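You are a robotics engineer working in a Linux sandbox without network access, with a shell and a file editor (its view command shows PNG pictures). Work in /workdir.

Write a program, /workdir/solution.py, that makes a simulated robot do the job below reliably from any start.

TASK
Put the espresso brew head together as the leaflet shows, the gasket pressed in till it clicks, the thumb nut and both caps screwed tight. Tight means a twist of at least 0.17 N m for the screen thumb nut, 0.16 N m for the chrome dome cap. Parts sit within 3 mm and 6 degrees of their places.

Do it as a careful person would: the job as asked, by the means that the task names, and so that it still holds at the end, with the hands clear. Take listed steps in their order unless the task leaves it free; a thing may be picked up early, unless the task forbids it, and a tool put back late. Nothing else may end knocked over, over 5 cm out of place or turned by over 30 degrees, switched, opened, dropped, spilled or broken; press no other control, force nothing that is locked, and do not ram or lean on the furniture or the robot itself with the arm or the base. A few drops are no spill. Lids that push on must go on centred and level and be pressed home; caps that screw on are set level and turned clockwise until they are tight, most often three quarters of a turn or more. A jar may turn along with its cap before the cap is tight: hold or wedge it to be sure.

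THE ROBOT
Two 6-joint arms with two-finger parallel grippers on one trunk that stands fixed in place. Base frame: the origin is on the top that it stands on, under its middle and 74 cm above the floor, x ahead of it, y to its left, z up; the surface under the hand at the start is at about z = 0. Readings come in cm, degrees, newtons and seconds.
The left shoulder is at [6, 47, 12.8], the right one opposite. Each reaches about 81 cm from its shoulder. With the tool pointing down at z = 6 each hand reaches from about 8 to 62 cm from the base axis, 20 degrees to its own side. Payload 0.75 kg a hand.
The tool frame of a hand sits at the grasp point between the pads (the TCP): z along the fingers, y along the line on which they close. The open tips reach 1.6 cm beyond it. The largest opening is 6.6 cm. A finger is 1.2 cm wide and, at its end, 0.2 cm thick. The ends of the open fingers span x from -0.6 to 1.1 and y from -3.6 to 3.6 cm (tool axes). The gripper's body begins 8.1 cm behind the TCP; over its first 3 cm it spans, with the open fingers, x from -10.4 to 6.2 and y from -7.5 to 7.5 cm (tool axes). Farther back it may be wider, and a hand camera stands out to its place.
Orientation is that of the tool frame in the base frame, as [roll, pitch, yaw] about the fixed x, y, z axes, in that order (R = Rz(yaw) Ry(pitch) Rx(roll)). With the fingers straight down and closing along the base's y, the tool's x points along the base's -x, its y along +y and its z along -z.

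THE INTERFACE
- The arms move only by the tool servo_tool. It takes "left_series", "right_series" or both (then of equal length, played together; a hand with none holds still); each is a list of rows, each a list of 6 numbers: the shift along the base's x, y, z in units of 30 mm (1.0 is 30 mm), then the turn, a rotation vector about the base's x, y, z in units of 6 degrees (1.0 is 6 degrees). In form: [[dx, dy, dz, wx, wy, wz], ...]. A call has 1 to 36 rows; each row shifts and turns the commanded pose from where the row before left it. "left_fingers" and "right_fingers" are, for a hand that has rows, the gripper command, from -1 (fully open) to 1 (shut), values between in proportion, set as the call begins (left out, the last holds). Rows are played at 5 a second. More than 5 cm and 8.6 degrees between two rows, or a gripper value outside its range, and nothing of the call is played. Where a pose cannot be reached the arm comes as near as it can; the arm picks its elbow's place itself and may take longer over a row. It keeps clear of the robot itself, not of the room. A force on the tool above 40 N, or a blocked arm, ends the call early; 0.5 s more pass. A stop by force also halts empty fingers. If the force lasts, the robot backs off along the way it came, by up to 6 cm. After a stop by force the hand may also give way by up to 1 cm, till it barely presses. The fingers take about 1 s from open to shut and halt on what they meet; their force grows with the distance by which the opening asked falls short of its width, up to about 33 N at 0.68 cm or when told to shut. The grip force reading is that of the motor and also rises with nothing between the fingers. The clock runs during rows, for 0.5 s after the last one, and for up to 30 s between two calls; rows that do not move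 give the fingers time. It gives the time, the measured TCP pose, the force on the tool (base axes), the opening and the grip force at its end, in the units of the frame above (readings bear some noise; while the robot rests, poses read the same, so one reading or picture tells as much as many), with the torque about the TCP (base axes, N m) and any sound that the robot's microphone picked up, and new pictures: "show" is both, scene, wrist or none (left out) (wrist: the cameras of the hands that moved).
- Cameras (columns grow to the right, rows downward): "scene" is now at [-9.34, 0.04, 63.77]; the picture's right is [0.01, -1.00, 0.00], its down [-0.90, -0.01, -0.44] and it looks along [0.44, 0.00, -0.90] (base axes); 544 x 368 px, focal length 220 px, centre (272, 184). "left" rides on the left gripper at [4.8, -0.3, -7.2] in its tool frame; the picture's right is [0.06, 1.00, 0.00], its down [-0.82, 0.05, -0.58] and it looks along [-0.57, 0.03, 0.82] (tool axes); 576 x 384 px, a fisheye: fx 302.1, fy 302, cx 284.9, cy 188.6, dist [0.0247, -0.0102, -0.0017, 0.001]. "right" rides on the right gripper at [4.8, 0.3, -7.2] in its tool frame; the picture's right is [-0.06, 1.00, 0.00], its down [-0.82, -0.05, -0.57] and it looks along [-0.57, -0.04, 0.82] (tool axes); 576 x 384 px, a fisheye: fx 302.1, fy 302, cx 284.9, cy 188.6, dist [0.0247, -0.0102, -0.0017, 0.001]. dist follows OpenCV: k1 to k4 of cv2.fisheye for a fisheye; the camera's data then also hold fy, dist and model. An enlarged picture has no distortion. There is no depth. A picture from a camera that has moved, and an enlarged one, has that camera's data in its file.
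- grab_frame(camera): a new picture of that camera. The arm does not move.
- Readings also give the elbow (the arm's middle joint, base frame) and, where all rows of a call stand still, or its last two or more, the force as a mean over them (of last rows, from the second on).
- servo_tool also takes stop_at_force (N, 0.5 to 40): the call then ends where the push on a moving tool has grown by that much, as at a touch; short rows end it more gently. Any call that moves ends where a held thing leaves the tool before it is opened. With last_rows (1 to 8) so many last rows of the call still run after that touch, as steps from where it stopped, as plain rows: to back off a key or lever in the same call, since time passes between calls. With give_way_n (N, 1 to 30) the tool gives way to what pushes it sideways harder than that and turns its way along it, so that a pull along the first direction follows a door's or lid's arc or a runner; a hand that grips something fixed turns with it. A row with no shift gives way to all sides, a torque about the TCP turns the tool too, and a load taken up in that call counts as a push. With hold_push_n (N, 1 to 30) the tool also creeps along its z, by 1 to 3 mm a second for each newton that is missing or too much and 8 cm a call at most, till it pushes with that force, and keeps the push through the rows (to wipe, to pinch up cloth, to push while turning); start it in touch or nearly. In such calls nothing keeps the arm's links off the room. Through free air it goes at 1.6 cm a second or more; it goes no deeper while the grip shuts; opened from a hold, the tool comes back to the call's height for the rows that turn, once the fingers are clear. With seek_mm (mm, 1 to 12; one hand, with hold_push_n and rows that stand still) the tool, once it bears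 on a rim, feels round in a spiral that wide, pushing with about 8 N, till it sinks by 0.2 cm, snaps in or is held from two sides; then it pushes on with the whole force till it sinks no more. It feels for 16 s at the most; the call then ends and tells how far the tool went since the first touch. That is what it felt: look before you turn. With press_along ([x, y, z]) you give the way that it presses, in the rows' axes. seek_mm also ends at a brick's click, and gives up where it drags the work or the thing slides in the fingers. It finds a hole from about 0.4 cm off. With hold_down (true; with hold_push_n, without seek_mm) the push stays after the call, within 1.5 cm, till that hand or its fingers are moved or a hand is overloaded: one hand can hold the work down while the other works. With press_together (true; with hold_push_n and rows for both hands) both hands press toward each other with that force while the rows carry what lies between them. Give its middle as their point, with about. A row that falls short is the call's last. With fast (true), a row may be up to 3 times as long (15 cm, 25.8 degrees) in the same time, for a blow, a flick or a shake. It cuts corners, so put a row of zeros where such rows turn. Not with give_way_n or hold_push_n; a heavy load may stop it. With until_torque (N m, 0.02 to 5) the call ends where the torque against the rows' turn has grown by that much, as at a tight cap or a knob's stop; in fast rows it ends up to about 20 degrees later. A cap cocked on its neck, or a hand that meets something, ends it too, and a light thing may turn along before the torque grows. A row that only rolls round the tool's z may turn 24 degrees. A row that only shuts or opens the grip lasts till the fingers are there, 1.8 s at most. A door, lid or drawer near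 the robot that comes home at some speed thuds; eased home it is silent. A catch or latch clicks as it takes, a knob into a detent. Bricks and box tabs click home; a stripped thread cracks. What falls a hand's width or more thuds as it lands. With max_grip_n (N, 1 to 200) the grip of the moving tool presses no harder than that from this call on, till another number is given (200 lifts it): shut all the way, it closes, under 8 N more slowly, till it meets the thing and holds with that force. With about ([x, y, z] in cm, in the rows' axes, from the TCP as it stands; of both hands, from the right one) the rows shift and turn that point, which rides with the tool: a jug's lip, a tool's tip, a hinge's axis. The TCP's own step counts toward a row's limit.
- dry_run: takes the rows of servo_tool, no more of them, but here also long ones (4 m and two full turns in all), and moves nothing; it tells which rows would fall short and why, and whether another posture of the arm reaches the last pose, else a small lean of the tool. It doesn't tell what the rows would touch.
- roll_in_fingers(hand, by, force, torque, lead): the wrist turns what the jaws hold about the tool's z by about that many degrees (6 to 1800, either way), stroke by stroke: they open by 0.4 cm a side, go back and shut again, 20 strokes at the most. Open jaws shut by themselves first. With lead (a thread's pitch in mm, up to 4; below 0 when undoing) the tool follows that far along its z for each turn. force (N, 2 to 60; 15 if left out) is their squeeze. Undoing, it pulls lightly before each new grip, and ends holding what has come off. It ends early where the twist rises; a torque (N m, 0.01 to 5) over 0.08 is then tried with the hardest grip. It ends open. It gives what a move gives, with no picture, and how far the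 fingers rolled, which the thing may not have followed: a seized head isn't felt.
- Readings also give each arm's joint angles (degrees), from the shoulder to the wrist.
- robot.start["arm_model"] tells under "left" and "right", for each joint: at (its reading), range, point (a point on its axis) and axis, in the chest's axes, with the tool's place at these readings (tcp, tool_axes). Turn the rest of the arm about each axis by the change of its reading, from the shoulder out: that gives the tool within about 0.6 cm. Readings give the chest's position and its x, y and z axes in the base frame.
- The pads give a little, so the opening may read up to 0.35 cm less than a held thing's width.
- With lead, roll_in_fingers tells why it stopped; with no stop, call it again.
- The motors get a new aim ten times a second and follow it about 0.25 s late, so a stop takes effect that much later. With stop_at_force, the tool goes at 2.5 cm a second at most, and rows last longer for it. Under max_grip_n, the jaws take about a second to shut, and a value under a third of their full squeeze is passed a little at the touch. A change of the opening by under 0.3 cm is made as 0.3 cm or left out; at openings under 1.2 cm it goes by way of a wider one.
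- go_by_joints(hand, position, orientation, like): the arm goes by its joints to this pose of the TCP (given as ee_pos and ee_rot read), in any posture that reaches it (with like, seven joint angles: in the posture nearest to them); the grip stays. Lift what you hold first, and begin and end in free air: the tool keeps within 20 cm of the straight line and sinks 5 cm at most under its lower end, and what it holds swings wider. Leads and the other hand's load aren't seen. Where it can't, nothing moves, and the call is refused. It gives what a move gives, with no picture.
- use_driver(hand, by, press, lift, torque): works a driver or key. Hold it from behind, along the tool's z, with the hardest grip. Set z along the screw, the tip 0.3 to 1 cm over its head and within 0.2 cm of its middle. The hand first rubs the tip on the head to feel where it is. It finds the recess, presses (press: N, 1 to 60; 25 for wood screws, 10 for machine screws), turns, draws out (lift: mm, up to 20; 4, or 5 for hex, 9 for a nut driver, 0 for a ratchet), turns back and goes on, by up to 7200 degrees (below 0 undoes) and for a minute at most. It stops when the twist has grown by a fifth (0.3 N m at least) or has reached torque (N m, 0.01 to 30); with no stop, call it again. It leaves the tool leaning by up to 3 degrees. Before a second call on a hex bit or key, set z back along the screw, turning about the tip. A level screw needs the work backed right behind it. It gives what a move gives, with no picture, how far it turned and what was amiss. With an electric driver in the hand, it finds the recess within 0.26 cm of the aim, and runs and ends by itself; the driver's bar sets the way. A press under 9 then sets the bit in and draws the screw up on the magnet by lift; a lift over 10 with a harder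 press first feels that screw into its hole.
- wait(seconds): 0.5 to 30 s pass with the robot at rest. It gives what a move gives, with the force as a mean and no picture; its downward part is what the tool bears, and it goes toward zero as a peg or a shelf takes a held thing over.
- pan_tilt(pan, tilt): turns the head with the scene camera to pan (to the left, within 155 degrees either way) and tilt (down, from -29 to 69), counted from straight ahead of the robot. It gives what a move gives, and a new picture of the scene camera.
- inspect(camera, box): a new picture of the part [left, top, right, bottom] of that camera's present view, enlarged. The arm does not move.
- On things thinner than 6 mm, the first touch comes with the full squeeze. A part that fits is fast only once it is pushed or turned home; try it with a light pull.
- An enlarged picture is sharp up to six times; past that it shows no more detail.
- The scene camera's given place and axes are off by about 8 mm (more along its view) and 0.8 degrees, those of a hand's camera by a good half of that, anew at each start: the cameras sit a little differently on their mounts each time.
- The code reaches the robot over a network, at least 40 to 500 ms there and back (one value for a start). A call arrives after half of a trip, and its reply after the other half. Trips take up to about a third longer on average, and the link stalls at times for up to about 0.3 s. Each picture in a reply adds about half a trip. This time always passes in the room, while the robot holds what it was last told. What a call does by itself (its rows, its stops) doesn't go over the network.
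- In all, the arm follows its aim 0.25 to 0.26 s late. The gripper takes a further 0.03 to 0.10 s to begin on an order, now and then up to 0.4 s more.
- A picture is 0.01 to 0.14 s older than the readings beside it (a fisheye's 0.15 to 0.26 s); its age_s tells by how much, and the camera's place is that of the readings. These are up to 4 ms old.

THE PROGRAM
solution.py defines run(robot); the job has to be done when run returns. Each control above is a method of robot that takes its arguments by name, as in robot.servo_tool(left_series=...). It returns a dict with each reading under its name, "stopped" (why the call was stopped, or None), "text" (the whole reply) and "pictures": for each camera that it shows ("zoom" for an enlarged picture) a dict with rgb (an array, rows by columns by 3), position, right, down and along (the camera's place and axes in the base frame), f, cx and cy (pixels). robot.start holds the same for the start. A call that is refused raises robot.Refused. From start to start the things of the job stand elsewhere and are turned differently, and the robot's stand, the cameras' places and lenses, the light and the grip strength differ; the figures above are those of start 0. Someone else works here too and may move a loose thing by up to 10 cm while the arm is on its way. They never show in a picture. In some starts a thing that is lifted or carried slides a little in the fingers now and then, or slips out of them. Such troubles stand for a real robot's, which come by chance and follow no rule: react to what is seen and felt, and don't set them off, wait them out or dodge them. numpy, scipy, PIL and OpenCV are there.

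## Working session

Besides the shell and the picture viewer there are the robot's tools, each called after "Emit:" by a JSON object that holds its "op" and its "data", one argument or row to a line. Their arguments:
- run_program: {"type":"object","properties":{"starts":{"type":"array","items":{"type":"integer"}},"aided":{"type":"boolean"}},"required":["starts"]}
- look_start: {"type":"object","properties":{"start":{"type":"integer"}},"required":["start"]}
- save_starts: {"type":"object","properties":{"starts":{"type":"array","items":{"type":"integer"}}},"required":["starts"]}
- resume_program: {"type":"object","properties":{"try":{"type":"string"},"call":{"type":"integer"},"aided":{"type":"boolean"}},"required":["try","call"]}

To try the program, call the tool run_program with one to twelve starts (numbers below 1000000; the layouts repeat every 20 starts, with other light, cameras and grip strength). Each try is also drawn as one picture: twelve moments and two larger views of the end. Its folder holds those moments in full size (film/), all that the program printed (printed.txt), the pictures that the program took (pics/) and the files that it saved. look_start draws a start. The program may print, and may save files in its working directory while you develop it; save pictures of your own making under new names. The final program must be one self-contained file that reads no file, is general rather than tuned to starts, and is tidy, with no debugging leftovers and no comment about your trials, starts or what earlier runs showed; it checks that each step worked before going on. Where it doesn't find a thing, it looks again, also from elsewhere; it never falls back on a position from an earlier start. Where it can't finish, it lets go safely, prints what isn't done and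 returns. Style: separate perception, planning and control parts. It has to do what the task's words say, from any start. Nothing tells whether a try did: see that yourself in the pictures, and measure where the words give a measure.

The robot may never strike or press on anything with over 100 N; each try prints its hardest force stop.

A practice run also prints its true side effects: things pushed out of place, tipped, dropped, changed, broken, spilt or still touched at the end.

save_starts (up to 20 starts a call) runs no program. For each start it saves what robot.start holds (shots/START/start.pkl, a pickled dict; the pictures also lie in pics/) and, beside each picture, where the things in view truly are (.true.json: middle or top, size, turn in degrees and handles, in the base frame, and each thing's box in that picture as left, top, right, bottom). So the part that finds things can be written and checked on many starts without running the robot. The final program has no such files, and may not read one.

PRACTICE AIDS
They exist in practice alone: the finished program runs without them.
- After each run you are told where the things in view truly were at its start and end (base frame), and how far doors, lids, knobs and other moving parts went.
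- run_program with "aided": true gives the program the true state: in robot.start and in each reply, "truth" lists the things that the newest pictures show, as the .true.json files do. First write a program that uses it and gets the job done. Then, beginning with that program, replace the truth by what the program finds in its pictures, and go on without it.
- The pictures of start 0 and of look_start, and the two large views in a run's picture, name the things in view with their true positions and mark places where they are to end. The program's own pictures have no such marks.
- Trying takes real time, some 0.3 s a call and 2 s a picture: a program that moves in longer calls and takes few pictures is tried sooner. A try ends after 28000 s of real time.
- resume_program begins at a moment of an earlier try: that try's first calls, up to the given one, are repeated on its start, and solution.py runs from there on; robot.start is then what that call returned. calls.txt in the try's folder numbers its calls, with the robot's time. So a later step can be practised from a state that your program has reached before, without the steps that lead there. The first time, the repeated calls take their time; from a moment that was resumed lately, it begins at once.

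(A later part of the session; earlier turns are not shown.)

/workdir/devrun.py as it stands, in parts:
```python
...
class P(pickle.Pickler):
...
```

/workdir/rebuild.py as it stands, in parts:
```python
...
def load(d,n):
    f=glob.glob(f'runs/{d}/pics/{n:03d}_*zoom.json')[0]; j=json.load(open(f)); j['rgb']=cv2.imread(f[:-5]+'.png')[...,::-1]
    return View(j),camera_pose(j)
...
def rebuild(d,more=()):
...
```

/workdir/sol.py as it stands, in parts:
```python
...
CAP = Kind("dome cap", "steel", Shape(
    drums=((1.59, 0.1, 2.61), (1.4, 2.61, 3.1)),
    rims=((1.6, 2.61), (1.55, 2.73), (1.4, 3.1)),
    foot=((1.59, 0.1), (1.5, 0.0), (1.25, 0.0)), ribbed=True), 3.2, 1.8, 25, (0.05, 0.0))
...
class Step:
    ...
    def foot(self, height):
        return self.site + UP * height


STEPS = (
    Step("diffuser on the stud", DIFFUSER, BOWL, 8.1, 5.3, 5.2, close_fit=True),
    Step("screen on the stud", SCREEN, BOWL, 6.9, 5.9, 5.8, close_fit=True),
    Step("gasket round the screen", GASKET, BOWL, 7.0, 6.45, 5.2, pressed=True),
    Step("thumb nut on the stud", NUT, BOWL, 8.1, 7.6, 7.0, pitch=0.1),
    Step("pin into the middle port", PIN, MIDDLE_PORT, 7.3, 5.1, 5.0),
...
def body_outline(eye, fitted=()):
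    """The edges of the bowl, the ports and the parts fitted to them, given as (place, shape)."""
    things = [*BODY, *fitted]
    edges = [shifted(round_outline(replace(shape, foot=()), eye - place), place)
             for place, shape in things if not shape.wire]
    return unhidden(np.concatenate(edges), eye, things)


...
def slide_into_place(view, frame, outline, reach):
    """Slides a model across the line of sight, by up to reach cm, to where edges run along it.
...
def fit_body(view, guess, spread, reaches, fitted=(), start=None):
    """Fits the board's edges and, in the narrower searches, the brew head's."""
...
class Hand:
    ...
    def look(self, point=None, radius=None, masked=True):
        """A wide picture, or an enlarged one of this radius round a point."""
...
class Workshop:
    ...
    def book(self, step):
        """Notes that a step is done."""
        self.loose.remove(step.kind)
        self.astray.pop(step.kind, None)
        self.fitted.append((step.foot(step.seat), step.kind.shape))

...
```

```bash
cd /workdir && cat rebuild.py mont.py pos.py; cat runs/083_start169/printed.txt | head -40; ls runs/083_start169/pics | grep -v json | sed -n '/^68/,/^80/p' | tr '\n' ' '
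```

```text
"""rebuilds the workshop's state of a plain run from its pictures"""
import json,glob,sys,pickle,types
import devrun
from sol import *
np.set_printoptions(precision=2,suppress=True,linewidth=200)
def load(d,n):
    f=glob.glob(f'runs/{d}/pics/{n:03d}_*zoom.json')[0]; j=json.load(open(f)); j['rgb']=cv2.imread(f[:-5]+'.png')[...,::-1]
    return View(j),camera_pose(j)
def numbers(d): return sorted(int(f.split('/')[-1].split('_')[0]) for f in glob.glob(f'runs/{d}/pics/*zoom.json'))
def rebuild(d,more=()):
    start=pickle.load(open(f"shots/{d.split('start')[1]}/start.pkl",'rb'))
    r=devrun.Logged(types.SimpleNamespace(start=start,Refused=Exception))
    shop=Workshop(r); ns=numbers(d); looks=[]
    for k,hand in enumerate(shop.hands):
        def get(n,masked=True):
            v,c=load(d,n); return (hand.without_fingers(v) if masked else v),c@inv(hand.model.given_mount)
        own=[get(n,False) for n in ns[8*k:8*k+4]]
        hand.model.tips_seen=np.median([t for t in (find_tips(v,hand.model.given_mount,hand.gap) for v,_ in own) if t is not None],axis=0)
        own=[(hand.without_fingers(v),x) for v,x in own]
        for v,x in [get(n) for n in ns[8*k+4:8*k+8]]+own: shop.sight_body(hand,v,x)
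        looks+=[(hand.model,*l) for l in own]
    for m,v,x in looks: shop.table.add_look(v,m.camera(x),shop.body)
    return shop
def look(shop,d,n,side):
    hand=shop.hands[list(SHOULDERS).index(side)]; v,c=load(d,n)
    return hand.without_fingers(v),hand.model.camera(c@inv(hand.model.given_mount))
import sys, cv2, numpy as np
# usage: mont.py out cols scale files...
out,cols,sc=sys.argv[1],int(sys.argv[2]),float(sys.argv[3])
ims=[]
for f in sys.argv[4:]:
    im=cv2.imread(f)
    im=cv2.resize(im,None,fx=sc,fy=sc,interpolation=cv2.INTER_CUBIC if sc>1 else cv2.INTER_AREA)
    cv2.putText(im,f.split('/')[-1][:-4],(3,12),cv2.FONT_HERSHEY_SIMPLEX,0.4,(0,255,255),1)
    ims.append(im)
h=max(i.shape[0] for i in ims); w=max(i.shape[1] for i in ims)
rows=(len(ims)+cols-1)//cols
M=np.zeros((rows*h,cols*w,3),np.uint8)
for k,im in enumerate(ims):
    M[k//cols*h:k//cols*h+im.shape[0],k%cols*w:k%cols*w+im.shape[1]]=im
cv2.imwrite(out,M)
import glob,json,sys,numpy as np
d,a,b=sys.argv[1],int(sys.argv[2]),int(sys.argv[3])
fs=sorted(glob.glob(f'runs/{d}/pics/*zoom.json'),key=lambda f:int(f.split('/')[-1].split('_')[0]))
for f in fs[a:b]:
    j=json.load(open(f)); r=(288-j['cx'])/j['f']*np.array(j['right'])+(288-j['cy'])/j['f']*np.array(j['down'])+j['along']; p=np.array(j['position']); q=p+r*(1-p[2])/r[2]
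    print(f.split('/')[-1][:-10]+':%.0f,%.0f^%.0f%s'%(q[0],q[1],p[2],'w' if j['f']<620 else ''),end=' ')
print()
Setback: the dome cap could not be gripped on its thread.
Setback: the dome cap could not be gripped on its thread.
Setback: the dome cap could not be gripped on its thread.
Setback: the dome cap could not be gripped on its thread.
Setback: the dome cap could not be gripped on its thread.
Setback: the dome cap could not be gripped on its thread.
Setback: the dome cap could not be gripped on its thread.
Setback: the dome cap could not be gripped on its thread.
Setback: the dome cap could not be gripped on its thread.
Stopped at 'cap on the end port': too many attempts failed.
Not done: cap on the end port
681_zoom.png 684_zoom.png 685_zoom.png 704_zoom.png 713_zoom.png 725_zoom.png 736_zoom.png 745_zoom.png 761_zoom.png 764_zoom.png 768_zoom.png 771_zoom.png 775_zoom.png 778_zoom.png 783_zoom.png 784_zoom.png 789_zoom.png 795_zoom.png 796_zoom.png 800_zoom.png 
```

```bash
cd /workdir && P=runs/083_start169/pics; python3 mont.py /tmp/m.png 4 0.6 $P/684_zoom.png $P/704_zoom.png $P/713_zoom.png $P/725_zoom.png $P/736_zoom.png $P/745_zoom.png $P/761_zoom.png $P/764_zoom.png $P/768_zoom.png $P/775_zoom.png $P/783_zoom.png $P/784_zoom.png; head -5 runs/083_start169/calls.txt; grep -n "" runs/083_start169/calls.txt | sed -n 615,720p | cut -c1-110
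```

```text
1 1.2 s servo_tool
2 1.5 s dry_run
3 6.0 s servo_tool
4 7.3 s servo_tool
5 7.6 s dry_run
615:615 1067.1 s inspect
616:616 1069.0 s servo_tool
617:617 1070.1 s servo_tool
618:618 1070.2 s inspect
619:619 1071.6 s servo_tool
620:620 1072.7 s servo_tool
621:621 1073.8 s servo_tool
622:622 1074.9 s servo_tool
623:623 1075.9 s servo_tool
624:624 1077.8 s servo_tool
625:625 1078.0 s inspect
626:626 1078.6 s dry_run
627:627 1082.7 s servo_tool
628:628 1082.9 s inspect
629:629 1083.2 s inspect
630:630 1085.1 s servo_tool
631:631 1086.6 s servo_tool
632:632 1088.1 s servo_tool
633:633 1089.6 s servo_tool
634:634 1091.0 s servo_tool
635:635 1092.5 s servo_tool
636:636 1094.0 s servo_tool
637:637 1095.5 s servo_tool
638:638 1096.9 s servo_tool
639:639 1098.4 s servo_tool
640:640 1099.5 s servo_tool
641:641 1100.8 s servo_tool
642:642 1103.5 s servo_tool
643:643 1105.0 s servo_tool
644:644 1106.5 s servo_tool
645:645 1107.9 s servo_tool
646:646 1115.4 s servo_tool
647:647 1115.6 s inspect
648:648 1116.8 s servo_tool
649:649 1117.9 s servo_tool
650:650 1119.0 s servo_tool
651:651 1120.7 s servo_tool
652:652 1125.0 s servo_tool
653:653 1126.7 s servo_tool
654:654 1128.2 s servo_tool
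655:655 1136.3 s servo_tool
656:656 1136.4 s inspect
657:657 1137.8 s servo_tool
658:658 1138.9 s servo_tool
659:659 1140.0 s servo_tool
660:660 1141.1 s servo_tool
661:661 1142.1 s servo_tool
662:662 1143.8 s servo_tool
663:663 1148.6 s servo_tool
664:664 1150.1 s servo_tool
665:665 1151.6 s servo_tool
666:666 1159.5 s servo_tool
667:667 1159.7 s inspect
668:668 1161.3 s servo_tool
669:669 1162.4 s servo_tool
670:670 1163.5 s servo_tool
671:671 1164.5 s servo_tool
672:672 1165.6 s servo_tool
673:673 1167.3 s servo_tool
674:674 1173.1 s servo_tool
675:675 1174.8 s servo_tool
676:676 1176.2 s servo_tool
677:677 1183.4 s servo_tool
678:678 1183.6 s inspect
679:679 1185.2 s servo_tool
680:680 1186.3 s servo_tool
681:681 1187.4 s servo_tool
682:682 1189.1 s servo_tool
683:683 1193.7 s servo_tool
684:684 1195.1 s servo_tool
685:685 1196.6 s servo_tool
686:686 1205.1 s servo_tool
687:687 1205.2 s inspect
688:688 1206.9 s servo_tool
689:689 1208.0 s servo_tool
690:690 1209.0 s servo_tool
691:691 1210.1 s servo_tool
692:692 1211.8 s servo_tool
693:693 1217.0 s servo_tool
694:694 1219.6 s servo_tool
695:695 1221.2 s servo_tool
696:696 1222.7 s servo_tool
697:697 1224.2 s servo_tool
698:698 1231.4 s servo_tool
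699:699 1234.3 s dry_run
700:700 1237.8 s servo_tool
701:701 1239.1 s servo_tool
702:702 1239.3 s inspect
703:703 1240.2 s dry_run
704:704 1242.8 s servo_tool
705:705 1243.0 s inspect
706:706 1246.4 s dry_run
707:707 1249.5 s servo_tool
708:708 1250.8 s servo_tool
709:709 1251.0 s inspect
710:710 1252.0 s dry_run
711:711 1255.1 s servo_tool
712:712 1255.3 s inspect
713:713 1259.0 s dry_run
714:714 1262.1 s servo_tool
715:715 1263.3 s servo_tool
716:716 1263.5 s inspect
717:717 1264.6 s dry_run
718:718 1267.7 s servo_tool
719:719 1267.8 s inspect
720:720 1268.9 s dry_run
```

View /tmp/m.png

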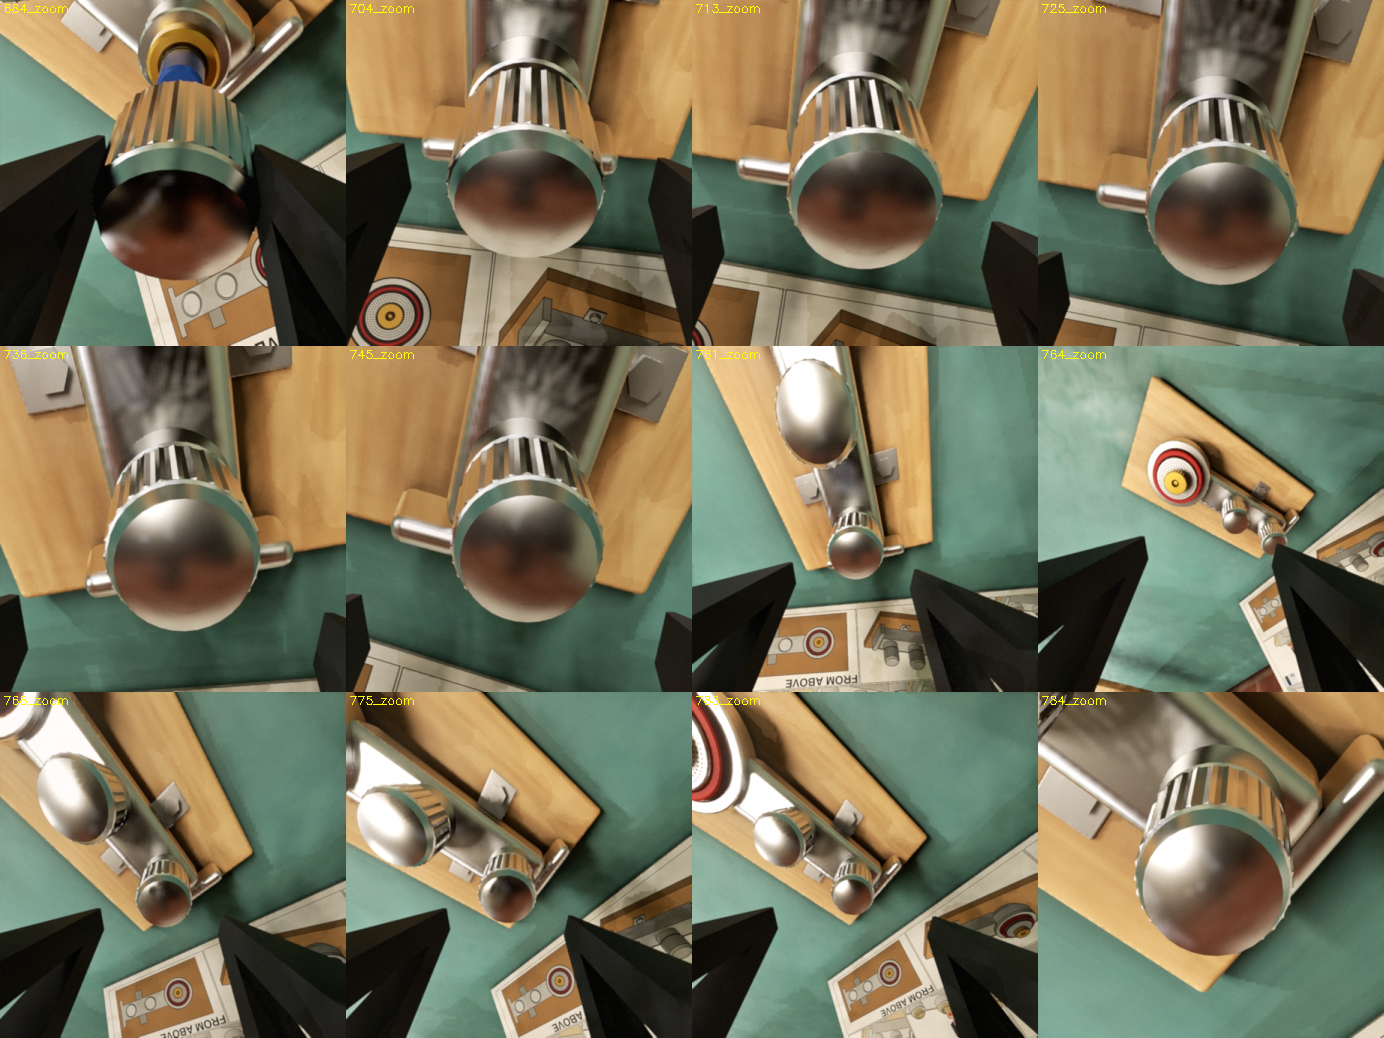

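```bash
cd /workdir && cat src/b_things.py && cat src/c_edges.py
```

```text
# ======================================================================================
# The things
# ======================================================================================


@dataclass(frozen=True)
class Shape:
    """A round thing that stands on z = 0."""
    drums: tuple    # (radius, bottom, top) of the cylinders that make up its outside
    rims: tuple     # (radius, height) of its sharp circles
    foot: tuple = ()        # those at its lower end
    wire: float = 0.0       # the radius of the wire, if it is a coil
    ribbed: bool = False    # along its first cylinder

    @property
    def radius(self):
        return max(radius for radius, _, _ in self.drums)

    @property
    def height(self):
        return max([top for _, _, top in self.drums] + [z for _, z in self.rims])


# The body's frame lies on the table under the middle of its board, x from bowl to flange.
BOARD = np.array([11.95, 6.45, 1.58])   # half length, half width, height of the upper edge
BOWL, MIDDLE_PORT, END_PORT = (np.array([x, 0.0, 0.0]) for x in (-5.5, 2.2, 8.0))
NECK = ((1.2, 6.5, 7.17),)
NECK_RIMS = ((1.6, 6.38), (1.52, 6.5), (1.2, 7.17), (1.09, 7.3))
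BODY = (
    (BOWL, Shape(((3.6, 4.4, 5.59),), ((3.6, 5.59), (3.53, 5.7), (2.93, 5.7), (2.84, 5.59)))),
    (BOWL, Shape(((0.3, 5.6, 8.1),), ())),
    (MIDDLE_PORT, Shape(NECK, NECK_RIMS + ((1.05, 7.3), (0.93, 7.17)))),
    (END_PORT, Shape(NECK, NECK_RIMS + ((0.83, 7.3), (0.73, 7.17)))),
)
BOARD_TOP = 1.8
# The lowest and highest corners of the trunk, the flange and the clamps.
BODY_BOXES = (((-5.5, -1.85, 0), (10.8, 1.85, 5.3)), ((10.5, -3.0, 0), (11.5, 3.0, 6.3)),
              ((4.3, -4.3, 0), (6.3, 4.3, 2.6)))
HEAD_BLOCK = ((-9.1, -3.6, 0), (11.5, 3.6, 9))


def body_posts(fitted):
    """The bowl, the stud, the ports and the parts fitted to them, as (place, radius, top)."""
    return [(BOWL, 3.6, 5.7), (BOWL, 0.6, 8.1), (MIDDLE_PORT, 1.8, 7.3), (END_PORT, 1.8, 7.3),
            *((place, shape.radius, place[2] + shape.height) for place, shape in fitted)]


@dataclass(frozen=True)
class Kind:
    """A kind of part, and how it is gripped."""
    name: str
    colour: str
    shape: Shape
    width: float            # between the fingers
    depth: float            # of the fingertips under its top
    force: float            # N
    axis: tuple = (0.25, 0.0)   # where its axis passes the fingertips, in the tool's x and y
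    reversible: bool = False    # the same either way up
    droop: float = 0.0          # the slope of its axis when it lies


DIFFUSER = Kind("brass diffuser", "brass", Shape(
    drums=((2.0, 0.12, 1.46),),
    rims=((2.0, 1.46), (1.9, 1.6), (0.435, 1.6), (0.355, 1.42)),
    foot=((2.0, 0.12), (1.9, 0.0), (0.435, 0.0))), 4.0, 0.9, 25)
SCREEN = Kind("shower screen", "steel", Shape(
    drums=((2.2, 0.05, 1.12),),
    rims=((2.2, 1.12), (2.165, 1.2), (0.375, 1.22)),
    foot=((2.2, 0.05), (2.05, 0.0))), 4.4, 0.7, 25)
GASKET = Kind("group gasket", "red", Shape(
    drums=((2.8, 0.12, 1.36),),
    rims=((2.8, 1.36), (2.7, 1.5), (2.365, 1.48), (2.265, 1.37)),
    foot=((2.8, 0.12), (2.7, 0.0), (2.365, 0.02))), 0.55, 0.6, 12, (0.25, -2.53))
NUT = Kind("thumb nut", "brass", Shape(
    drums=((0.66, 0.05, 0.45), (1.19, 0.45, 1.32)),
    rims=((1.2, 1.32), (1.125, 1.4), (0.407, 1.4), (0.333, 1.32)),
    foot=((1.19, 0.47), (0.66, 0.04), (0.39, 0.0))), 2.4, 0.9, 25, (0.05, 0.0))
PIN = Kind("valve pin", "brass", Shape(
    drums=((0.9, 0.35, 1.6), (0.6, 1.6, 3.84)),
    rims=((0.9, 1.6), (0.6, 3.84), (0.45, 4.0)),
    foot=((0.9, 0.35), (0.65, 0.0))), 1.2, 1.2, 25, droop=0.14)
SPRING = Kind("valve spring", "steel", Shape(
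    drums=((0.83, 0.17, 2.23),), rims=tuple((0.85, 0.4 * k) for k in range(7)), wire=0.07),
    1.75, 1.0, 15, reversible=True)
FILTER = Kind("jet filter", "blue", Shape(
    drums=((0.7, 0.1, 3.89),),
    rims=((0.7, 2.75), (0.7, 3.89), (0.6, 4.0)),
    foot=((0.7, 0.1), (0.6, 0.0))), 1.4, 1.1, 15)
CAP = Kind("dome cap", "steel", Shape(
    drums=((1.59, 0.1, 2.61), (1.4, 2.61, 3.1)),
    rims=((1.6, 2.61), (1.55, 2.73), (1.4, 3.1)),
    foot=((1.59, 0.1), (1.5, 0.0), (1.25, 0.0)), ribbed=True), 3.2, 1.8, 25, (0.05, 0.0))
KINDS = (DIFFUSER, SCREEN, GASKET, NUT, PIN, SPRING, FILTER, CAP)


@dataclass(frozen=True, eq=False)
class Step:
    """A step of the leaflet. The heights are those of the part's foot."""
    text: str
    kind: Kind
    site: np.ndarray
    entry: float        # where it first has to fit
    let_go: float       # down to where the fingers take it
    seat: float         # where it ends
    close_fit: bool = False
    pressed: bool = False
    pitch: float = 0.0  # of its thread

    def foot(self, height):
        return self.site + UP * height


STEPS = (
    Step("diffuser on the stud", DIFFUSER, BOWL, 8.1, 5.3, 5.2, close_fit=True),
    Step("screen on the stud", SCREEN, BOWL, 6.9, 5.9, 5.8, close_fit=True),
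    Step("gasket round the screen", GASKET, BOWL, 7.0, 6.45, 5.2, pressed=True),
    Step("thumb nut on the stud", NUT, BOWL, 8.1, 7.6, 7.0, pitch=0.1),
    Step("pin into the middle port", PIN, MIDDLE_PORT, 7.3, 5.1, 5.0),
    Step("spring over the pin", SPRING, MIDDLE_PORT, 9.0, 6.8, 6.6),
    Step("filter into the end port", FILTER, END_PORT, 7.3, 5.1, 5.0),
    Step("cap on the middle port", CAP, MIDDLE_PORT, 9.0, 7.1, 6.6, pitch=0.15),
    Step("cap on the end port", CAP, END_PORT, 9.0, 7.1, 6.6, pitch=0.15),
)


# ======================================================================================
# Perception: laying models over pictures
# ======================================================================================


class View:
    """An enlarged, undistorted picture. Its methods take points in the camera's own axes."""

    def __init__(self, picture):
        self.image = cv2.GaussianBlur(picture["rgb"].astype(np.float32), (0, 0), 0.7)
        self.focal = picture["f"]
        self.centre = np.array([picture["cx"], picture["cy"]]) - 0.5
        self.free = np.ones(self.image.shape[:2], np.uint8)     # 0 where the hand is in the way
        self.free[[0, -1]] = self.free[:, [0, -1]] = 0

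    def pixels(self, points):
        return points[..., :2] / np.maximum(points[..., 2:], 0.05) * self.focal + self.centre

    def rays(self, pixels):
        slopes = (np.asarray(pixels, float) - self.centre) / self.focal
        return np.concatenate([slopes, np.ones_like(slopes[..., :1])], axis=-1)

    def sample(self, pixels, layer=None):
        layer = self.image if layer is None else layer
        grid = pixels.astype(np.float32).reshape(len(pixels), -1, 2)
        values = cv2.remap(layer, grid, None, cv2.INTER_LINEAR, borderMode=cv2.BORDER_REPLICATE)
        return values.reshape(pixels.shape[:-1] + layer.shape[2:])

    def shows(self, pixels):
        return self.sample(pixels, self.free) > 0

    def cover(self, corners, margin=0.0):
        """Marks the picture as blocked behind a convex solid, grown by a margin."""
        corners = (corners[:, None] + box_corners(*[(-margin, margin)] * 3)).reshape(-1, 3)
        hull = cv2.convexHull(np.clip(self.pixels(corners), -3e4, 3e4).astype(np.int32))
        cv2.fillConvexPoly(self.free, hull, 0)


# An outline is an N x 3 x 3 array: for each sample its point, the edge's direction there and
# the direction out of the material.

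def straight_edge(start, end, outward, count):
    points = np.linspace(start, end, count)
    directions = unit(np.subtract(end, start)), np.asarray(outward, float)
    return np.stack([points, *(np.broadcast_to(d, points.shape) for d in directions)], axis=1)


def round_edge(radius, height):
    angles = np.linspace(0, 2 * np.pi, int(24 + 20 * radius), endpoint=False)
    outward = np.c_[np.cos(angles), np.sin(angles), 0 * angles]
    return np.stack([radius * outward + UP * height, np.cross(UP, outward), outward], axis=1)


def shifted(outline, shift):
    return outline + np.outer([1, 0, 0], shift)


def behind_drums(points, eye, drums, margin=-0.03):
    """Which points an eye cannot see for the upright cylinders of a shape."""
    hidden = np.zeros(len(points), bool)
    ray = eye - points
    climb = np.where(np.abs(ray[:, 2]) < 1e-6, 1e-6, ray[:, 2])
    nearest = -(points[:, :2] * ray[:, :2]).sum(1) / np.maximum((ray[:, :2] ** 2).sum(1), 1e-9)
    for radius, bottom, top in drums:
        ends = (np.array([[bottom - margin], [top + margin]]) - points[:, 2]) / climb
        along = np.clip(nearest, *np.maximum(np.sort(ends, axis=0), 0))
        passes = norm(points[:, :2] + along[:, None] * ray[:, :2], axis=1) < radius + margin
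        hidden |= passes & (ends.max(0) > 0)
    return hidden


def coil_outline(shape, eye):
    """A coil's silhouette, inside and out; the edges between its turns are too alike to be used."""
    radius, bottom, top = shape.drums[0]
    rings = np.concatenate([round_edge(radius - shape.wire, z)
                            for z in np.linspace(bottom + shape.wire, top - shape.wire, 9)])
    core, along = rings[:, 0], rings[:, 1]
    across = unit(np.cross(along, eye - core))
    outline = np.concatenate([np.stack([core + shape.wire * side, along, side], axis=1)
                              for side in (across, -across)])
    beside = outline[:, 0] + 0.04 * outline[:, 2]
    passes = norm(np.cross(core - beside[:, None], unit(beside - eye)[:, None]), axis=-1).min(1)
    return outline[passes > shape.wire + 0.02]


def round_outline(shape, eye):
    """The rims and flanks of a round thing that an eye sees."""
    if shape.wire:
        return coil_outline(shape, eye)
    edges = [round_edge(*rim) for rim in shape.rims + shape.foot]
    for radius, bottom, top in shape.drums:
        if norm(eye[:2]) > 1.3 * radius:
            spread = np.degrees(np.arccos(radius / norm(eye[:2])))
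            count = 2 + int(8 * (top - bottom) * norm(unit(eye)[:2]))
            for side in (towards(heading(eye) - spread), towards(heading(eye) + spread)):
                edges.append(straight_edge(radius * side + UP * (bottom + 0.1),
                                           radius * side + UP * (top - 0.1), side, count))
    outline = np.concatenate(edges) if edges else np.zeros((0, 3, 3))
    return outline[~behind_drums(outline[:, 0], eye, shape.drums)]


def board_outline(eye):
    """The board's silhouette against the table."""
    edges = []
    for axis, sign in ((0, -1), (0, 1), (1, -1), (1, 1)):
        outward, along = np.eye(3)[axis] * sign, np.eye(3)[1 - axis] * (BOARD[1 - axis] - 0.5)
        middle = outward * BOARD[axis] + UP * (0.08 if eye @ outward > BOARD[axis] else BOARD[2])
        edges.append(straight_edge(middle - along, middle + along, outward, 40))
    return np.concatenate(edges)


def unhidden(outline, eye, things):
    """What an eye sees of an outline past round things, given as (place, shape)."""
    for place, shape in things:
        outline = outline[~behind_drums(outline[:, 0] - place, eye - place, shape.drums)]
    return outline


def body_outline(eye, fitted=()):
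    """The edges of the bowl, the ports and the parts fitted to them, given as (place, shape)."""
    things = [*BODY, *fitted]
    edges = [shifted(round_outline(replace(shape, foot=()), eye - place), place)
             for place, shape in things if not shape.wire]
    return unhidden(np.concatenate(edges), eye, things)


# A finger tapers toward its tip. Each of its faces: place at the tip, slope per cm back.
OPEN, TIP_Z = 6.6, 1.6
FINGER_FAR, FINGER_NEAR = (-0.21, -0.342), (0.78, 0.209)
FINGER_INNER, FINGER_OUTER = (0.0, 0.091), (0.197, 0.415)


def finger_point(x_face, y_face, back, half_gap):
    y = abs(half_gap) + y_face[0] + y_face[1] * back
    return np.array([x_face[0] + x_face[1] * back, np.copysign(y, half_gap), TIP_Z - back])


def finger_corners(half_gap, length=5.5):
    return np.array([finger_point(x_face, y_face, back, half_gap) for back in (0, length)
                     for x_face in (FINGER_FAR, FINGER_NEAR)
                     for y_face in (FINGER_INNER, FINGER_OUTER)])


def finger_outline(gap):
    """The silhouette of the open fingers' ends in their hand's camera, in tool axes."""
    edges = []
    for half in (-gap / 2, gap / 2):
        for faces, outward in (((FINGER_FAR, FINGER_INNER), (-1, -half / gap, 0)),
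                               ((FINGER_NEAR, FINGER_OUTER), (1, half / gap, 0))):
            edges.append(straight_edge(finger_point(*faces, 0.2, half),
                                       finger_point(*faces, 2.2, half), outward, 20))
        ends = [finger_point(face, FINGER_INNER, 0, half) for face in (FINGER_FAR, FINGER_NEAR)]
        edges.append(straight_edge(*np.linspace(*ends, 11)[[1, -2]], UP, 12))
    return np.concatenate(edges)


def woodiness(rgb):
    return np.clip((rgb[..., 0] - rgb[..., 1]) / (rgb[..., 0] + rgb[..., 1] + 20), -0.08, 0.1) * 300


def blackness(rgb):
    return -np.clip(rgb[..., 1], 25, 70)


def project(view, frame, outline):
    """The pixels of an outline's points and its outward normals in the picture."""
    pixels = view.pixels(carry(frame, outline[:, 0]))
    along, outward = (view.pixels(carry(frame, outline[:, 0] + 0.01 * outline[:, k])) - pixels
                      for k in (1, 2))
    normals = unit(np.c_[along[:, 1], -along[:, 0]])
    return pixels, normals * np.where((normals * outward).sum(1) < 0, -1, 1)[:, None]


def find_edges(view, pixels, normals, reach, trait=None):
    """How far along each normal the picture has an edge, and where one was found at all.

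    With a trait, only a step from much of it to little of it counts; else any change of colour.
    """
    pitch = max(0.5, reach / 25)
    steps = np.arange(-np.ceil(reach / pitch) - 3, np.ceil(reach / pitch) + 4) * pitch
    line = pixels[:, None] + steps[:, None] * normals[:, None]
    colours = view.sample(line)
    if trait is None:
        strength = norm(colours[:, 4:] - colours[:, :-4], axis=-1)
    else:
        strength = trait(colours[:, :-4]) - trait(colours[:, 4:])
    free = view.shows(line)
    strength *= free[:, 4:] & free[:, :-4]
    steps = steps[2:-2]
    weighted = strength * np.exp(-0.5 * (steps / reach) ** 2)
    summits = (strength[:, 1:-1] >= strength[:, 2:]) & (strength[:, 1:-1] >= strength[:, :-2])
    best = (weighted[:, 1:-1] * summits).argmax(1) + 1
    before, peak, after = (strength[np.arange(len(best)), best + k] for k in (-1, 0, 1))
    found = (peak > 12) & (peak >= before) & (peak >= after) & (before > 0) & (after > 0)
    nudge = 0.5 * (before - after) / np.minimum(before - 2 * peak + after, -1e-6)
    return steps[best] + pitch * np.clip(nudge, -0.5, 0.5), found


@dataclass
class Fit:
    frame: np.ndarray           # the model's pose in the camera's axes
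    information: np.ndarray     # of a step (shift, turn) of the model in its own axes
    matches: list               # per outline: the share of its visible points that met an edge
    counts: list                # per outline: how many of its points are in view


def fit_outlines(view, guess, outlines, reaches, spread, start=None):
    """Moves a model till its outlines lie on the picture's edges.

    outlines(eye, reach) lists (outline, trait); spread says how far the guess may be off in
    each of the model's six directions; reaches are the widths of the search, in pixels.
    """
    frame = guess if start is None else start
    prior = np.diag(1.0 / np.square(spread))
    for reach in reaches:
        points, normals, targets, sights = [], [], [], []
        for outline, trait in outlines(inv(frame)[:3, 3], reach):
            outline = outline[carry(frame, outline[:, 0])[:, 2] > 2.0]
            if len(outline) == 0:
                sights.append((0, 0))
                continue
            pixels, normal = project(view, frame, outline)
            offsets, found = find_edges(view, pixels, normal, reach, trait)
            found &= view.shows(pixels) | (reach > 10)
            sights.append((found.sum(), view.shows(pixels).sum()))
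            points.append(outline[found, 0])
            normals.append(normal[found])
            targets.append((pixels + offsets[:, None] * normal)[found])
        points, normals, targets = (np.concatenate(a + [np.zeros((0, n))])
                                    for a, n in ((points, 3), (normals, 2), (targets, 2)))
        noise = max(reach / 4, 0.6)
        for _ in range(4):
            seen = carry(frame, points)
            misses = ((view.pixels(seen) - targets) * normals).sum(1)
            slope = np.c_[normals, -(normals * seen[:, :2]).sum(1) / seen[:, 2]]
            slope = (slope * view.focal / seen[:, 2:]) @ frame[:3, :3]
            jacobian = np.c_[slope, np.radians(np.cross(points, slope))]
            weights = 0.2 / (noise ** 2 + misses ** 2)      # neighbours' errors go together
            information = (jacobian.T * weights) @ jacobian
            off = step_between(np.eye(4), inv(guess) @ frame)
            step = -np.linalg.solve(information + prior, jacobian.T @ (weights * misses) + prior @ off)
            frame = frame @ stepped(np.eye(4), step)
    close = np.split(np.abs(misses) < max(1.2, reach / 2), np.cumsum([n for n, _ in sights])[:-1])
    return Fit(frame, information, [c.sum() / max(n, 1) for c, (_, n) in zip(close, sights)],
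               [n for _, n in sights])


class Grain:
    """The way that the edges run in a window of a picture, and how marked they are."""

    def __init__(self, view, low, high, blur, striped=False):
        self.view, self.corner = view, np.floor(low - 4 * blur)
        extent = np.minimum(high - low + 8 * blur, 1200).astype(int)
        window = self.corner + np.stack(np.meshgrid(*map(np.arange, extent)), -1)
        smooth = cv2.GaussianBlur(view.sample(window), (0, 0), blur)
        across, down = (cv2.Sobel(smooth, cv2.CV_32F, 1 - k, k) * blur / 8 for k in (0, 1))
        self.layer = np.dstack([(across ** 2 - down ** 2).sum(-1), 2 * (across * down).sum(-1)])
        if striped:
            self.layer = cv2.GaussianBlur(self.layer, (0, 0), 3 * blur)
        self.layer *= (view.shows(window) / (norm(self.layer, axis=-1) + 25))[..., None]

    def along(self, frame, outline, shifts):
        """For each shift in the picture, how well its edges run along an outline (-1 to 1)."""
        pixels, normals = project(self.view, frame, outline)
        doubled = np.c_[normals[:, 0] ** 2 - normals[:, 1] ** 2, 2 * normals[:, 0] * normals[:, 1]]
        found = self.view.sample(np.float32(pixels - self.corner) + np.float32(shifts[:, None]), self.layer)
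        return found.reshape(len(shifts), -1) @ np.float32(doubled.ravel()) / len(pixels)


def square_grid(steps):
    return np.stack(np.meshgrid(steps, steps), -1).reshape(-1, 2)


def slide_into_place(view, frame, outline, reach):
    """Slides a model across the line of sight, by up to reach cm, to where edges run along it.

    Gives its new pose and the mean strength of the edges there (0 to 1).
    """
    size = view.focal / frame[2, 3]
    blur, reach = max(1.0, 0.03 * size), reach * size
    pixels = view.pixels(carry(frame, outline[:, 0]))
    shifts = square_grid(np.arange(-reach, reach, max(blur, reach / 30)))
    scores = Grain(view, pixels.min(0) - reach, pixels.max(0) + reach, blur).along(frame, outline, shifts)
    return pose((*shifts[scores.argmax()] / size, 0)) @ frame, scores.max()


def silhouette(view, frame, drums):
    """The convex outline in the picture of a round thing's cylinders."""
    points = np.concatenate([round_edge(radius, z)[::3, 0] for radius, *ends in drums for z in ends])
    return cv2.convexHull(view.pixels(carry(frame, points)).astype(np.float32))
```

```bash
cd /workdir && cat > /tmp/t169.py <<'E'
from rebuild import *
import sol
d='083_start169'
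shop=rebuild(d)
print(shop.body[:3,3])
for st in STEPS[:8]: shop.book(st)
pickle.dump(None,open('/tmp/x','wb'))
devrun.P(open('/tmp/ck169.pkl','wb')).dump((shop,0))
def raw(view,guess,fitted,spread=(1, 1, 0.3, 0.7, 0.7, 2)):
    board = fit_body(view, guess, spread, (30, 15, 8)).frame
    slid, _ = slide_into_place(view, board, body_outline(inv(board)[:3, 3], fitted), 1.5)
    fit = max((fit_body(view, guess, spread, (6, 6, 4, 3, 2, 1.5, 1.5), fitted, start)
               for start in (guess, board, slid)), key=lambda each: sum(each.matches))
    return fit
for n in (685,761,768,775,783,795,800):
    for side in ('left','right'):
        v,c=look(shop,d,n,side)
        for name,fitted in (('without',shop.fitted),('with',shop.fitted+[(STEPS[8].foot(STEPS[8].seat+0.15),STEPS[8].kind.shape)])):
            f=raw(v,inv(c)@shop.body,fitted)
            print(n,side,name,np.round(f.matches,2),f.counts,(c@f.frame)[:3,3])
E
python3 /tmp/t169.py
```

```text
[33.35  1.7   0.  ]
685 left without [0.46 0.69] [np.int64(82), np.int64(548)] [33.24  2.12 -0.14]
685 left with [0.7 0.6] [np.int64(82), np.int64(428)] [33.29  2.16 -0.08]
685 right without [0.17 0.59] [np.int64(83), np.int64(557)] [33.28  1.96  0.81]
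685 right with [0.42 0.29] [np.int64(84), np.int64(491)] [33.75  2.54  0.38]
761 left without [0.57 0.41] [np.int64(86), np.int64(507)] [33.39  2.96 -0.14]
761 left with [0.64 0.76] [np.int64(86), np.int64(386)] [33.28  2.95 -0.16]
761 right without [0.43 0.23] [np.int64(91), np.int64(510)] [34.54  3.56  0.27]
761 right with [0.46 0.27] [np.int64(89), np.int64(372)] [33.95  2.85  0.1 ]
768 left without [0.83 0.35] [np.int64(83), np.int64(560)] [33.22  2.99 -0.05]
768 left with [0.81 0.77] [np.int64(83), np.int64(450)] [33.2   2.98 -0.06]
768 right without [0.52 0.17] [np.int64(88), np.int64(678)] [34.2   2.96  0.05]
768 right with [0.57 0.17] [np.int64(88), np.int64(567)] [34.18  2.95  0.02]
775 left without [0.92 0.48] [np.int64(84), np.int64(530)] [33.23  3.04 -0.04]
775 left with [0.77 0.75] [np.int64(84), np.int64(415)] [33.25  2.98 -0.13]
775 right without [0.65 0.21] [np.int64(88), np.int64(634)] [33.9   3.04 -0.17]
775 right with [0.48 0.43] [np.int64(86), np.int64(441)] [33.15  3.02  0.01]
783 left without [0.96 0.54] [np.int64(95), np.int64(834)] [33.25  3.04 -0.02]
783 left with [0.98 0.73] [np.int64(95), np.int64(724)] [33.24  3.03 -0.07]
783 right without [0.64 0.24] [np.int64(99), np.int64(993)] [33.99  3.07 -0.41]
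783 right with [0.66 0.25] [np.int64(99), np.int64(894)] [33.98  3.05 -0.46]
795 left without [0.84 0.68] [np.int64(133), np.int64(1287)] [33.28  3.07 -0.04]
795 left with [0.83 0.8 ] [np.int64(133), np.int64(1182)] [33.28  3.07 -0.05]
795 right without [0.86 0.65] [np.int64(125), np.int64(1084)] [33.76  3.99  0.86]
795 right with [0.86 0.79] [np.int64(125), np.int64(977)] [33.75  3.98  0.85]
800 left without [0.77 0.42] [np.int64(83), np.int64(464)] [33.26  3.   -0.07]
800 left with [0.57 0.79] [np.int64(83), np.int64(346)] [33.29  3.04 -0.17]
800 right without [0.29 0.35] [np.int64(82), np.int64(490)] [33.11  2.5  -0.94]
800 right with [0.41 0.33] [np.int64(85), np.int64(376)] [34.01  2.78  0.09]
```

```bash
cd /workdir && cat > /tmp/t169b.py <<'E'
from rebuild import *
import time
d='083_start169'
shop,_=pickle.load(open('/tmp/ck169.pkl','rb')) if False else (None,None)
shop=rebuild(d)
for st in STEPS[:8]: shop.book(st)
shop.body[:2,3]=[33.27,3.0]
def raw(view,guess,fitted,spread=(1, 1, 0.3, 0.7, 0.7, 2)):
    board = fit_body(view, guess, spread, (30, 15, 8)).frame
    slid, _ = slide_into_place(view, board, body_outline(inv(board)[:3, 3], fitted), 1.5)
    fit = max((fit_body(view, guess, spread, (6, 6, 4, 3, 2, 1.5, 1.5), fitted, start)
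               for start in (guess, board, slid)), key=lambda each: sum(each.matches))
    return fit
for n in (761,768,775,783,800):
    v,c=look(shop,d,n,'left')
    out=[]
    for z in (6.5,6.6,6.7,6.85,7.0,7.1,7.2):
        t=time.time()
        f=raw(v,inv(c)@shop.body,shop.fitted+[(STEPS[8].foot(z),CAP.shape)])
        out.append('%.2f/%.2f z%.2f'%(*f.matches,(c@f.frame)[2,3]))
    print(n,' | '.join(out),round(time.time()-t,2))
E
python3 /tmp/t169b.py; cat ed.py; sed -n 1,278p src/h_control.py
```

```text
761 0.66/0.76 z-0.10 | 0.66/0.76 z-0.09 | 0.66/0.78 z-0.13 | 0.52/0.71 z-0.20 | 0.70/0.62 z-0.12 | 0.66/0.62 z-0.13 | 0.70/0.57 z-0.11 0.67
768 0.84/0.71 z0.01 | 0.83/0.78 z-0.01 | 0.83/0.79 z-0.05 | 0.83/0.66 z-0.02 | 0.83/0.63 z-0.03 | 0.83/0.59 z-0.02 | 0.83/0.58 z-0.01 0.72
775 0.74/0.80 z-0.03 | 0.88/0.82 z-0.06 | 0.79/0.78 z-0.11 | 0.92/0.69 z-0.07 | 0.92/0.65 z-0.06 | 0.89/0.62 z-0.05 | 0.94/0.60 z-0.05 0.67
783 0.89/0.74 z-0.02 | 0.95/0.74 z-0.04 | 0.97/0.73 z-0.06 | 0.98/0.70 z-0.07 | 0.95/0.65 z-0.05 | 0.96/0.63 z-0.03 | 0.95/0.63 z-0.03 0.55
800 0.71/0.77 z-0.09 | 0.76/0.78 z0.00 | 0.76/0.81 z-0.11 | 0.55/0.78 z-0.24 | 0.76/0.61 z-0.11 | 0.77/0.58 z-0.11 | 0.75/0.56 z-0.13 0.7
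def sub(f,a,b):
    f=[x for x in __import__('glob').glob('/workdir/src/*.py') if x.split('/')[-1].startswith(f+'_')][0] if len(f)==1 else f
    s=open(f).read(); assert s.count(a)==1,(f,a,s.count(a)); open(f,'w').write(s.replace(a,b))
def between(f,a,b,new):
    f=[x for x in __import__('glob').glob('/workdir/src/*.py') if x.split('/')[-1].startswith(f+'_')][0] if len(f)==1 else f
    s=open(f).read(); assert s.count(a)==1,(f,a,s.count(a)); i=s.index(a); j=s.index(b,i) if b else len(s); open(f,'w').write(s[:i]+new+s[j:])


# ======================================================================================
# Control: one arm with its gripper and camera
# ======================================================================================


WIDE_BOX = [90, 0, 480, 190]
ROW_UNITS = np.array([3, 3, 3, 6, 6, 6])
USUAL_POSTURE = [0, -27, 0, 105, 0, 104, 0]
STRIDE, BUMP = 0.5, 15      # near things: the longest step in cm, and the push in N that ends a move


class Trouble(Exception):
    """The job cannot go on."""


class Setback(Exception):
    """Something went wrong that another attempt may put right."""


class Lost(Setback):
    """A part has gone astray from the pose in which it was last known."""

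    def __init__(self, kind, frame):
        super().__init__(f"the {kind.name} has gone astray")
        self.kind, self.frame = kind, frame


class Link:
    """The robot and its latest readings."""

    def __init__(self, robot):
        self.robot = robot
        self.readings = robot.start
        self.heard_click = False

    def call(self, name, **arguments):
        reply = getattr(self.robot, name)(**arguments)
        if "left_ee_pos" in reply:
            self.readings = reply
        self.heard_click |= any(sound in str(reply.get("heard")) for sound in ("click", "snap"))
        return reply


def camera_pose(picture):
    axes = np.array([picture["right"], picture["down"], picture["along"]]).T
    return pose(picture["position"], Rotation.from_matrix(axes).as_matrix())


@dataclass
class Load:
    kind: Kind
    pose: np.ndarray    # in the tool's axes
    gap: float          # of the fingers as they took it
    posture: int = UPRIGHT      # in which it can be put down

    @property
    def rest(self):
        return resting(self.kind.shape, self.pose, self.posture)


class Hand:
    """Takes and gives true poses; the arm model turns them into and from the robot's readings."""

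    def __init__(self, link, side):
        self.link, self.side = link, side
        self.command = self.reading
        self.load = None
        picture = link.readings["pictures"][side]
        self.lens = picture["f"], np.array([picture["cx"], picture["cy"]])
        self.model = ArmModel(side, inv(self.reading) @ camera_pose(picture))

    def read(self, name):
        return self.link.readings[f"{self.side}_{name}"]

    @property
    def reading(self):
        rotation = Rotation.from_euler("xyz", self.read("ee_rot"), degrees=True).as_matrix()
        return pose(self.read("ee_pos"), rotation)

    @property
    def tool(self):
        return self.model.true_pose(self.reading)

    @property
    def camera(self):
        return self.model.camera(self.reading)

    @property
    def gap(self):
        return self.read("finger_gap")

    @property
    def push(self):
        """How hard the tool bears down, the joints' friction included."""
        return self.link.readings.get(f"{self.side}_mean force", self.read("contact_force"))[2]

    @property
    def twist(self):
        """The torque with which the wrist turns clockwise, its friction included."""
        return -np.dot(self.read("torque"), self.reading[:3, 2])

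    def play(self, commands, pace=3.5, rest=1, **options):
        """Leads the commanded pose through these poses. Gives the last reply."""
        rows = []
        for command in commands:
            step = step_between(self.command, command)
            count = int(max(norm(step[:3]) / pace, norm(step[3:]) / 8)) + 1
            rows += [list(step / count / ROW_UNITS)] * count
            self.command = command
        rows += [[0.0] * 6] * rest
        for first in range(0, len(rows), 36):
            reply = self.link.call("servo_tool", **{f"{self.side}_series": rows[first:first + 36]}, **options)
            if reply["stopped"] or "out of reach" in reply["text"]:
                self.command = self.reading
                break
        if self.load is not None and (self.gap < 0.6 * self.load.gap or "left the tool" in reply["text"]):
            load, self.load = self.load, None
            raise Lost(load.kind, self.tool @ load.pose)
        return reply

    def would_clear(self, poses):
        """Whether the arm would get through these poses, clear of the robot's own body."""
        poses = poses[::-(len(poses) // 36 + 1)][::-1]
        commands = [self.command] + [self.model.reading_for(tool) for tool in poses]
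        rows = [list(step_between(a, b) / ROW_UNITS) for a, b in zip(commands, commands[1:])]
        text = self.link.call("dry_run", **{f"{self.side}_series": rows})["text"]
        return "would meet" not in text and "would fall short" not in text

    def swing_to(self, tool):
        """Goes to a pose by the joints, into the arm's usual posture."""
        angles = Rotation.from_matrix(tool[:3, :3]).as_euler("xyz", degrees=True)
        self.link.call("go_by_joints", hand=self.side, position=list(tool[:3, 3]),
                       orientation=list(angles), like=USUAL_POSTURE)
        self.command = self.reading

    def follow(self, poses, **options):
        return self.play([self.model.reading_for(tool) for tool in poses], **options)

    def miss(self, goal):
        """The step that is still to go to a true pose."""
        return step_between(self.tool, goal)

    def is_near(self, goal):
        miss = self.miss(goal)
        return norm(miss[:3]) < 3 and norm(miss[3:]) < 25

    def unwind(self):
        """Turns the wrist back from the end of its range."""
        twist = self.read("joint angles")[-1] * np.sign(SHOULDERS[self.side][1])
        if abs(twist) > 140:
            self.play([self.command @ pose(rotation=turn(UP * (twist - 120 * np.sign(twist))))])

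    def nudge(self, step, **options):
        return self.play([stepped(self.command, step)], **options)

    def settle(self, goal, across, along):
        """Corrects the command till the tool is at the goal, within these distances if it can.

        It goes by short steps, and no farther once it bears on something. Some steps are kept
        in reserve, as a joint that sticks may give way all at once.
        """
        steps, limit = 7 + int(norm(self.miss(goal)[:3]) / STRIDE), 0.4 + along
        for count in range(steps + 3):
            miss = self.miss(goal)
            exact = norm(miss[:2]) < across and abs(miss[2]) < along and norm(miss[3:]) < 1.5
            if exact or (count >= steps and norm(miss[:3]) < limit):
                return
            step = np.r_[miss[:3] * min(0.9, STRIDE / (norm(miss[:3]) + 1e-6)), 0.4 * miss[3:]]
            if self.nudge(step, pace=1.0)["stopped"] or self.push > BUMP:
                self.nudge(np.r_[UP * 0.3, 0, 0, 0])
                break
        if norm(self.miss(goal)[:3]) > limit:
            raise Setback("the arm does not get there")

    def approach(self, goal, across, along):
        """Goes to a pose near by with the present trail behind the command allowed for, and settles."""
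        self.nudge(self.miss(goal) * [1, 1, 0.85, 1, 1, 1], pace=1.5)
        self.settle(goal, across, along)

    def step_down(self, goal, height):
        """One step down that also steers toward the vertical through a pose."""
        return self.nudge(np.r_[0.6 * self.miss(goal)[:2], -height, 0, 0, 0], rest=3)

    def lower(self, goal, force=4.0):
        """Steps down to a pose, or till something bears the tool. Gives the height that is left."""
        self.step_down(goal, 0.1)
        free = self.push
        for _ in range(25):
            if self.miss(goal)[2] > -0.05:
                break
            self.step_down(goal, 0.35)
            if self.push - free > force:
                self.nudge(np.r_[UP * 0.2, 0, 0, 0])
                break
        return -self.miss(goal)[2]

    def ease_up(self, goal):
        """Steps straight up to a pose, swaying a little so that nothing clings to what it holds."""
        for count in range(30):
            if self.miss(goal)[2] < 0.05:
                break
            self.step_down(pose(0.25 * towards(150 * count)) @ goal, -0.2)

    def rise(self, height):
        top = self.tool[2, 3] + height
        for _ in range(3):
            goal = raised(self.model.true_pose(self.command), top + 0.1 - self.tool[2, 3])
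            self.follow([leaned_into_reach(self.model, goal, 0.5)], pace=1.5, rest=2)
            if self.tool[2, 3] > top - 0.6:
                break

    def seek(self):
        """Feels round for a hole under the load and pushes the load into it."""
        self.play([], rest=2, hold_push_n=4, seek_mm=3)
        self.command = self.reading

    def stroke(self, held, angle, torque, **options):
        """Turns a gripped part clockwise, yielding sideways. Gives how far, and if it resisted."""
        start, first = self.command, self.reading
        count = int(np.ceil(angle / 7.9))
        reply = self.play([start @ about_axis(held, angle * k / count) for k in range(1, count + 1)],
                          until_torque=torque, give_way_n=2, **options)
        self.command = self.reading
        turned = -np.dot(turn_of(first[:3, :3].T @ self.reading[:3, :3]), held[:3, 2])
        return (turned + 45) % 360 - 45, bool(reply["stopped"])

    def tighten(self, held, angle, torque):
        """Turns a gripped part on by small steps, toward a torque. Gives the most that it held."""
        start, twists, most = (self.tool @ held)[:3, 3], [0.0], 0.0
        for count in range(min(16, int(angle / 3))):
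            self.play([self.command @ about_axis(held, 3.0)], rest=3)
            twists.append(self.twist)
            slipping = norm(flat((self.tool @ held)[:3, 3] - start)) > 0.3
            # A single reading counts for less than two in a row.
            most = max(most, min(twists[-2:]), twists[-1] - 0.06)
            if most > torque or slipping or (count > 4 and max(twists) < 0.4 * torque):
                break
        return most

    def holds(self, kind):
        return -0.33 < self.gap - kind.width < 0.25

    def let_go(self, rise=4.0, back=0.0):
        self.load = None
        self.set_gap(self.gap + 1.9)
        if back:
            self.nudge(np.r_[-back * self.tool[:3, 2], 0, 0, 0], pace=1.0)
        self.rise(rise)

    def set_gap(self, gap, force=200):
        order = float(np.clip(1 - 2 * gap / OPEN, -1, 1))
        return self.play([], rest=3, max_grip_n=force, **{f"{self.side}_fingers": order})

    def look(self, point=None, radius=None, masked=True):
        """A wide picture, or an enlarged one of this radius round a point."""
        box = WIDE_BOX
        if point is not None:
            seen = carry(inv(self.camera), point)
            focal, centre = self.lens
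            middle = centre + focal * unit(seen[:2]) * np.radians(angle_between(seen, UP))
            half = np.clip(focal * np.arctan(radius / norm(seen)), 45, 190)
            middle = np.clip(middle, 10, [566, 374])
            box = [int(value) for value in np.clip([middle - half, middle + half], 0, [576, 384]).ravel()]
        view = View(self.link.call("inspect", camera=self.side, box=box)["pictures"]["zoom"])
        return self.without_fingers(view) if masked else view

    def without_load(self, view):
        shape, held = self.load.kind.shape, self.load.pose
        rims = np.concatenate([round_edge(shape.radius, z)[::4, 0] for z in (0, shape.height)])
        view.cover(carry(inv(self.model.mount()) @ held, rims), margin=0.1)
        return view

    def without_fingers(self, view):
        for half in (-self.gap / 2, self.gap / 2):
            view.cover(carry(inv(self.model.mount()), finger_corners(half)), margin=0.06)
        return view
```

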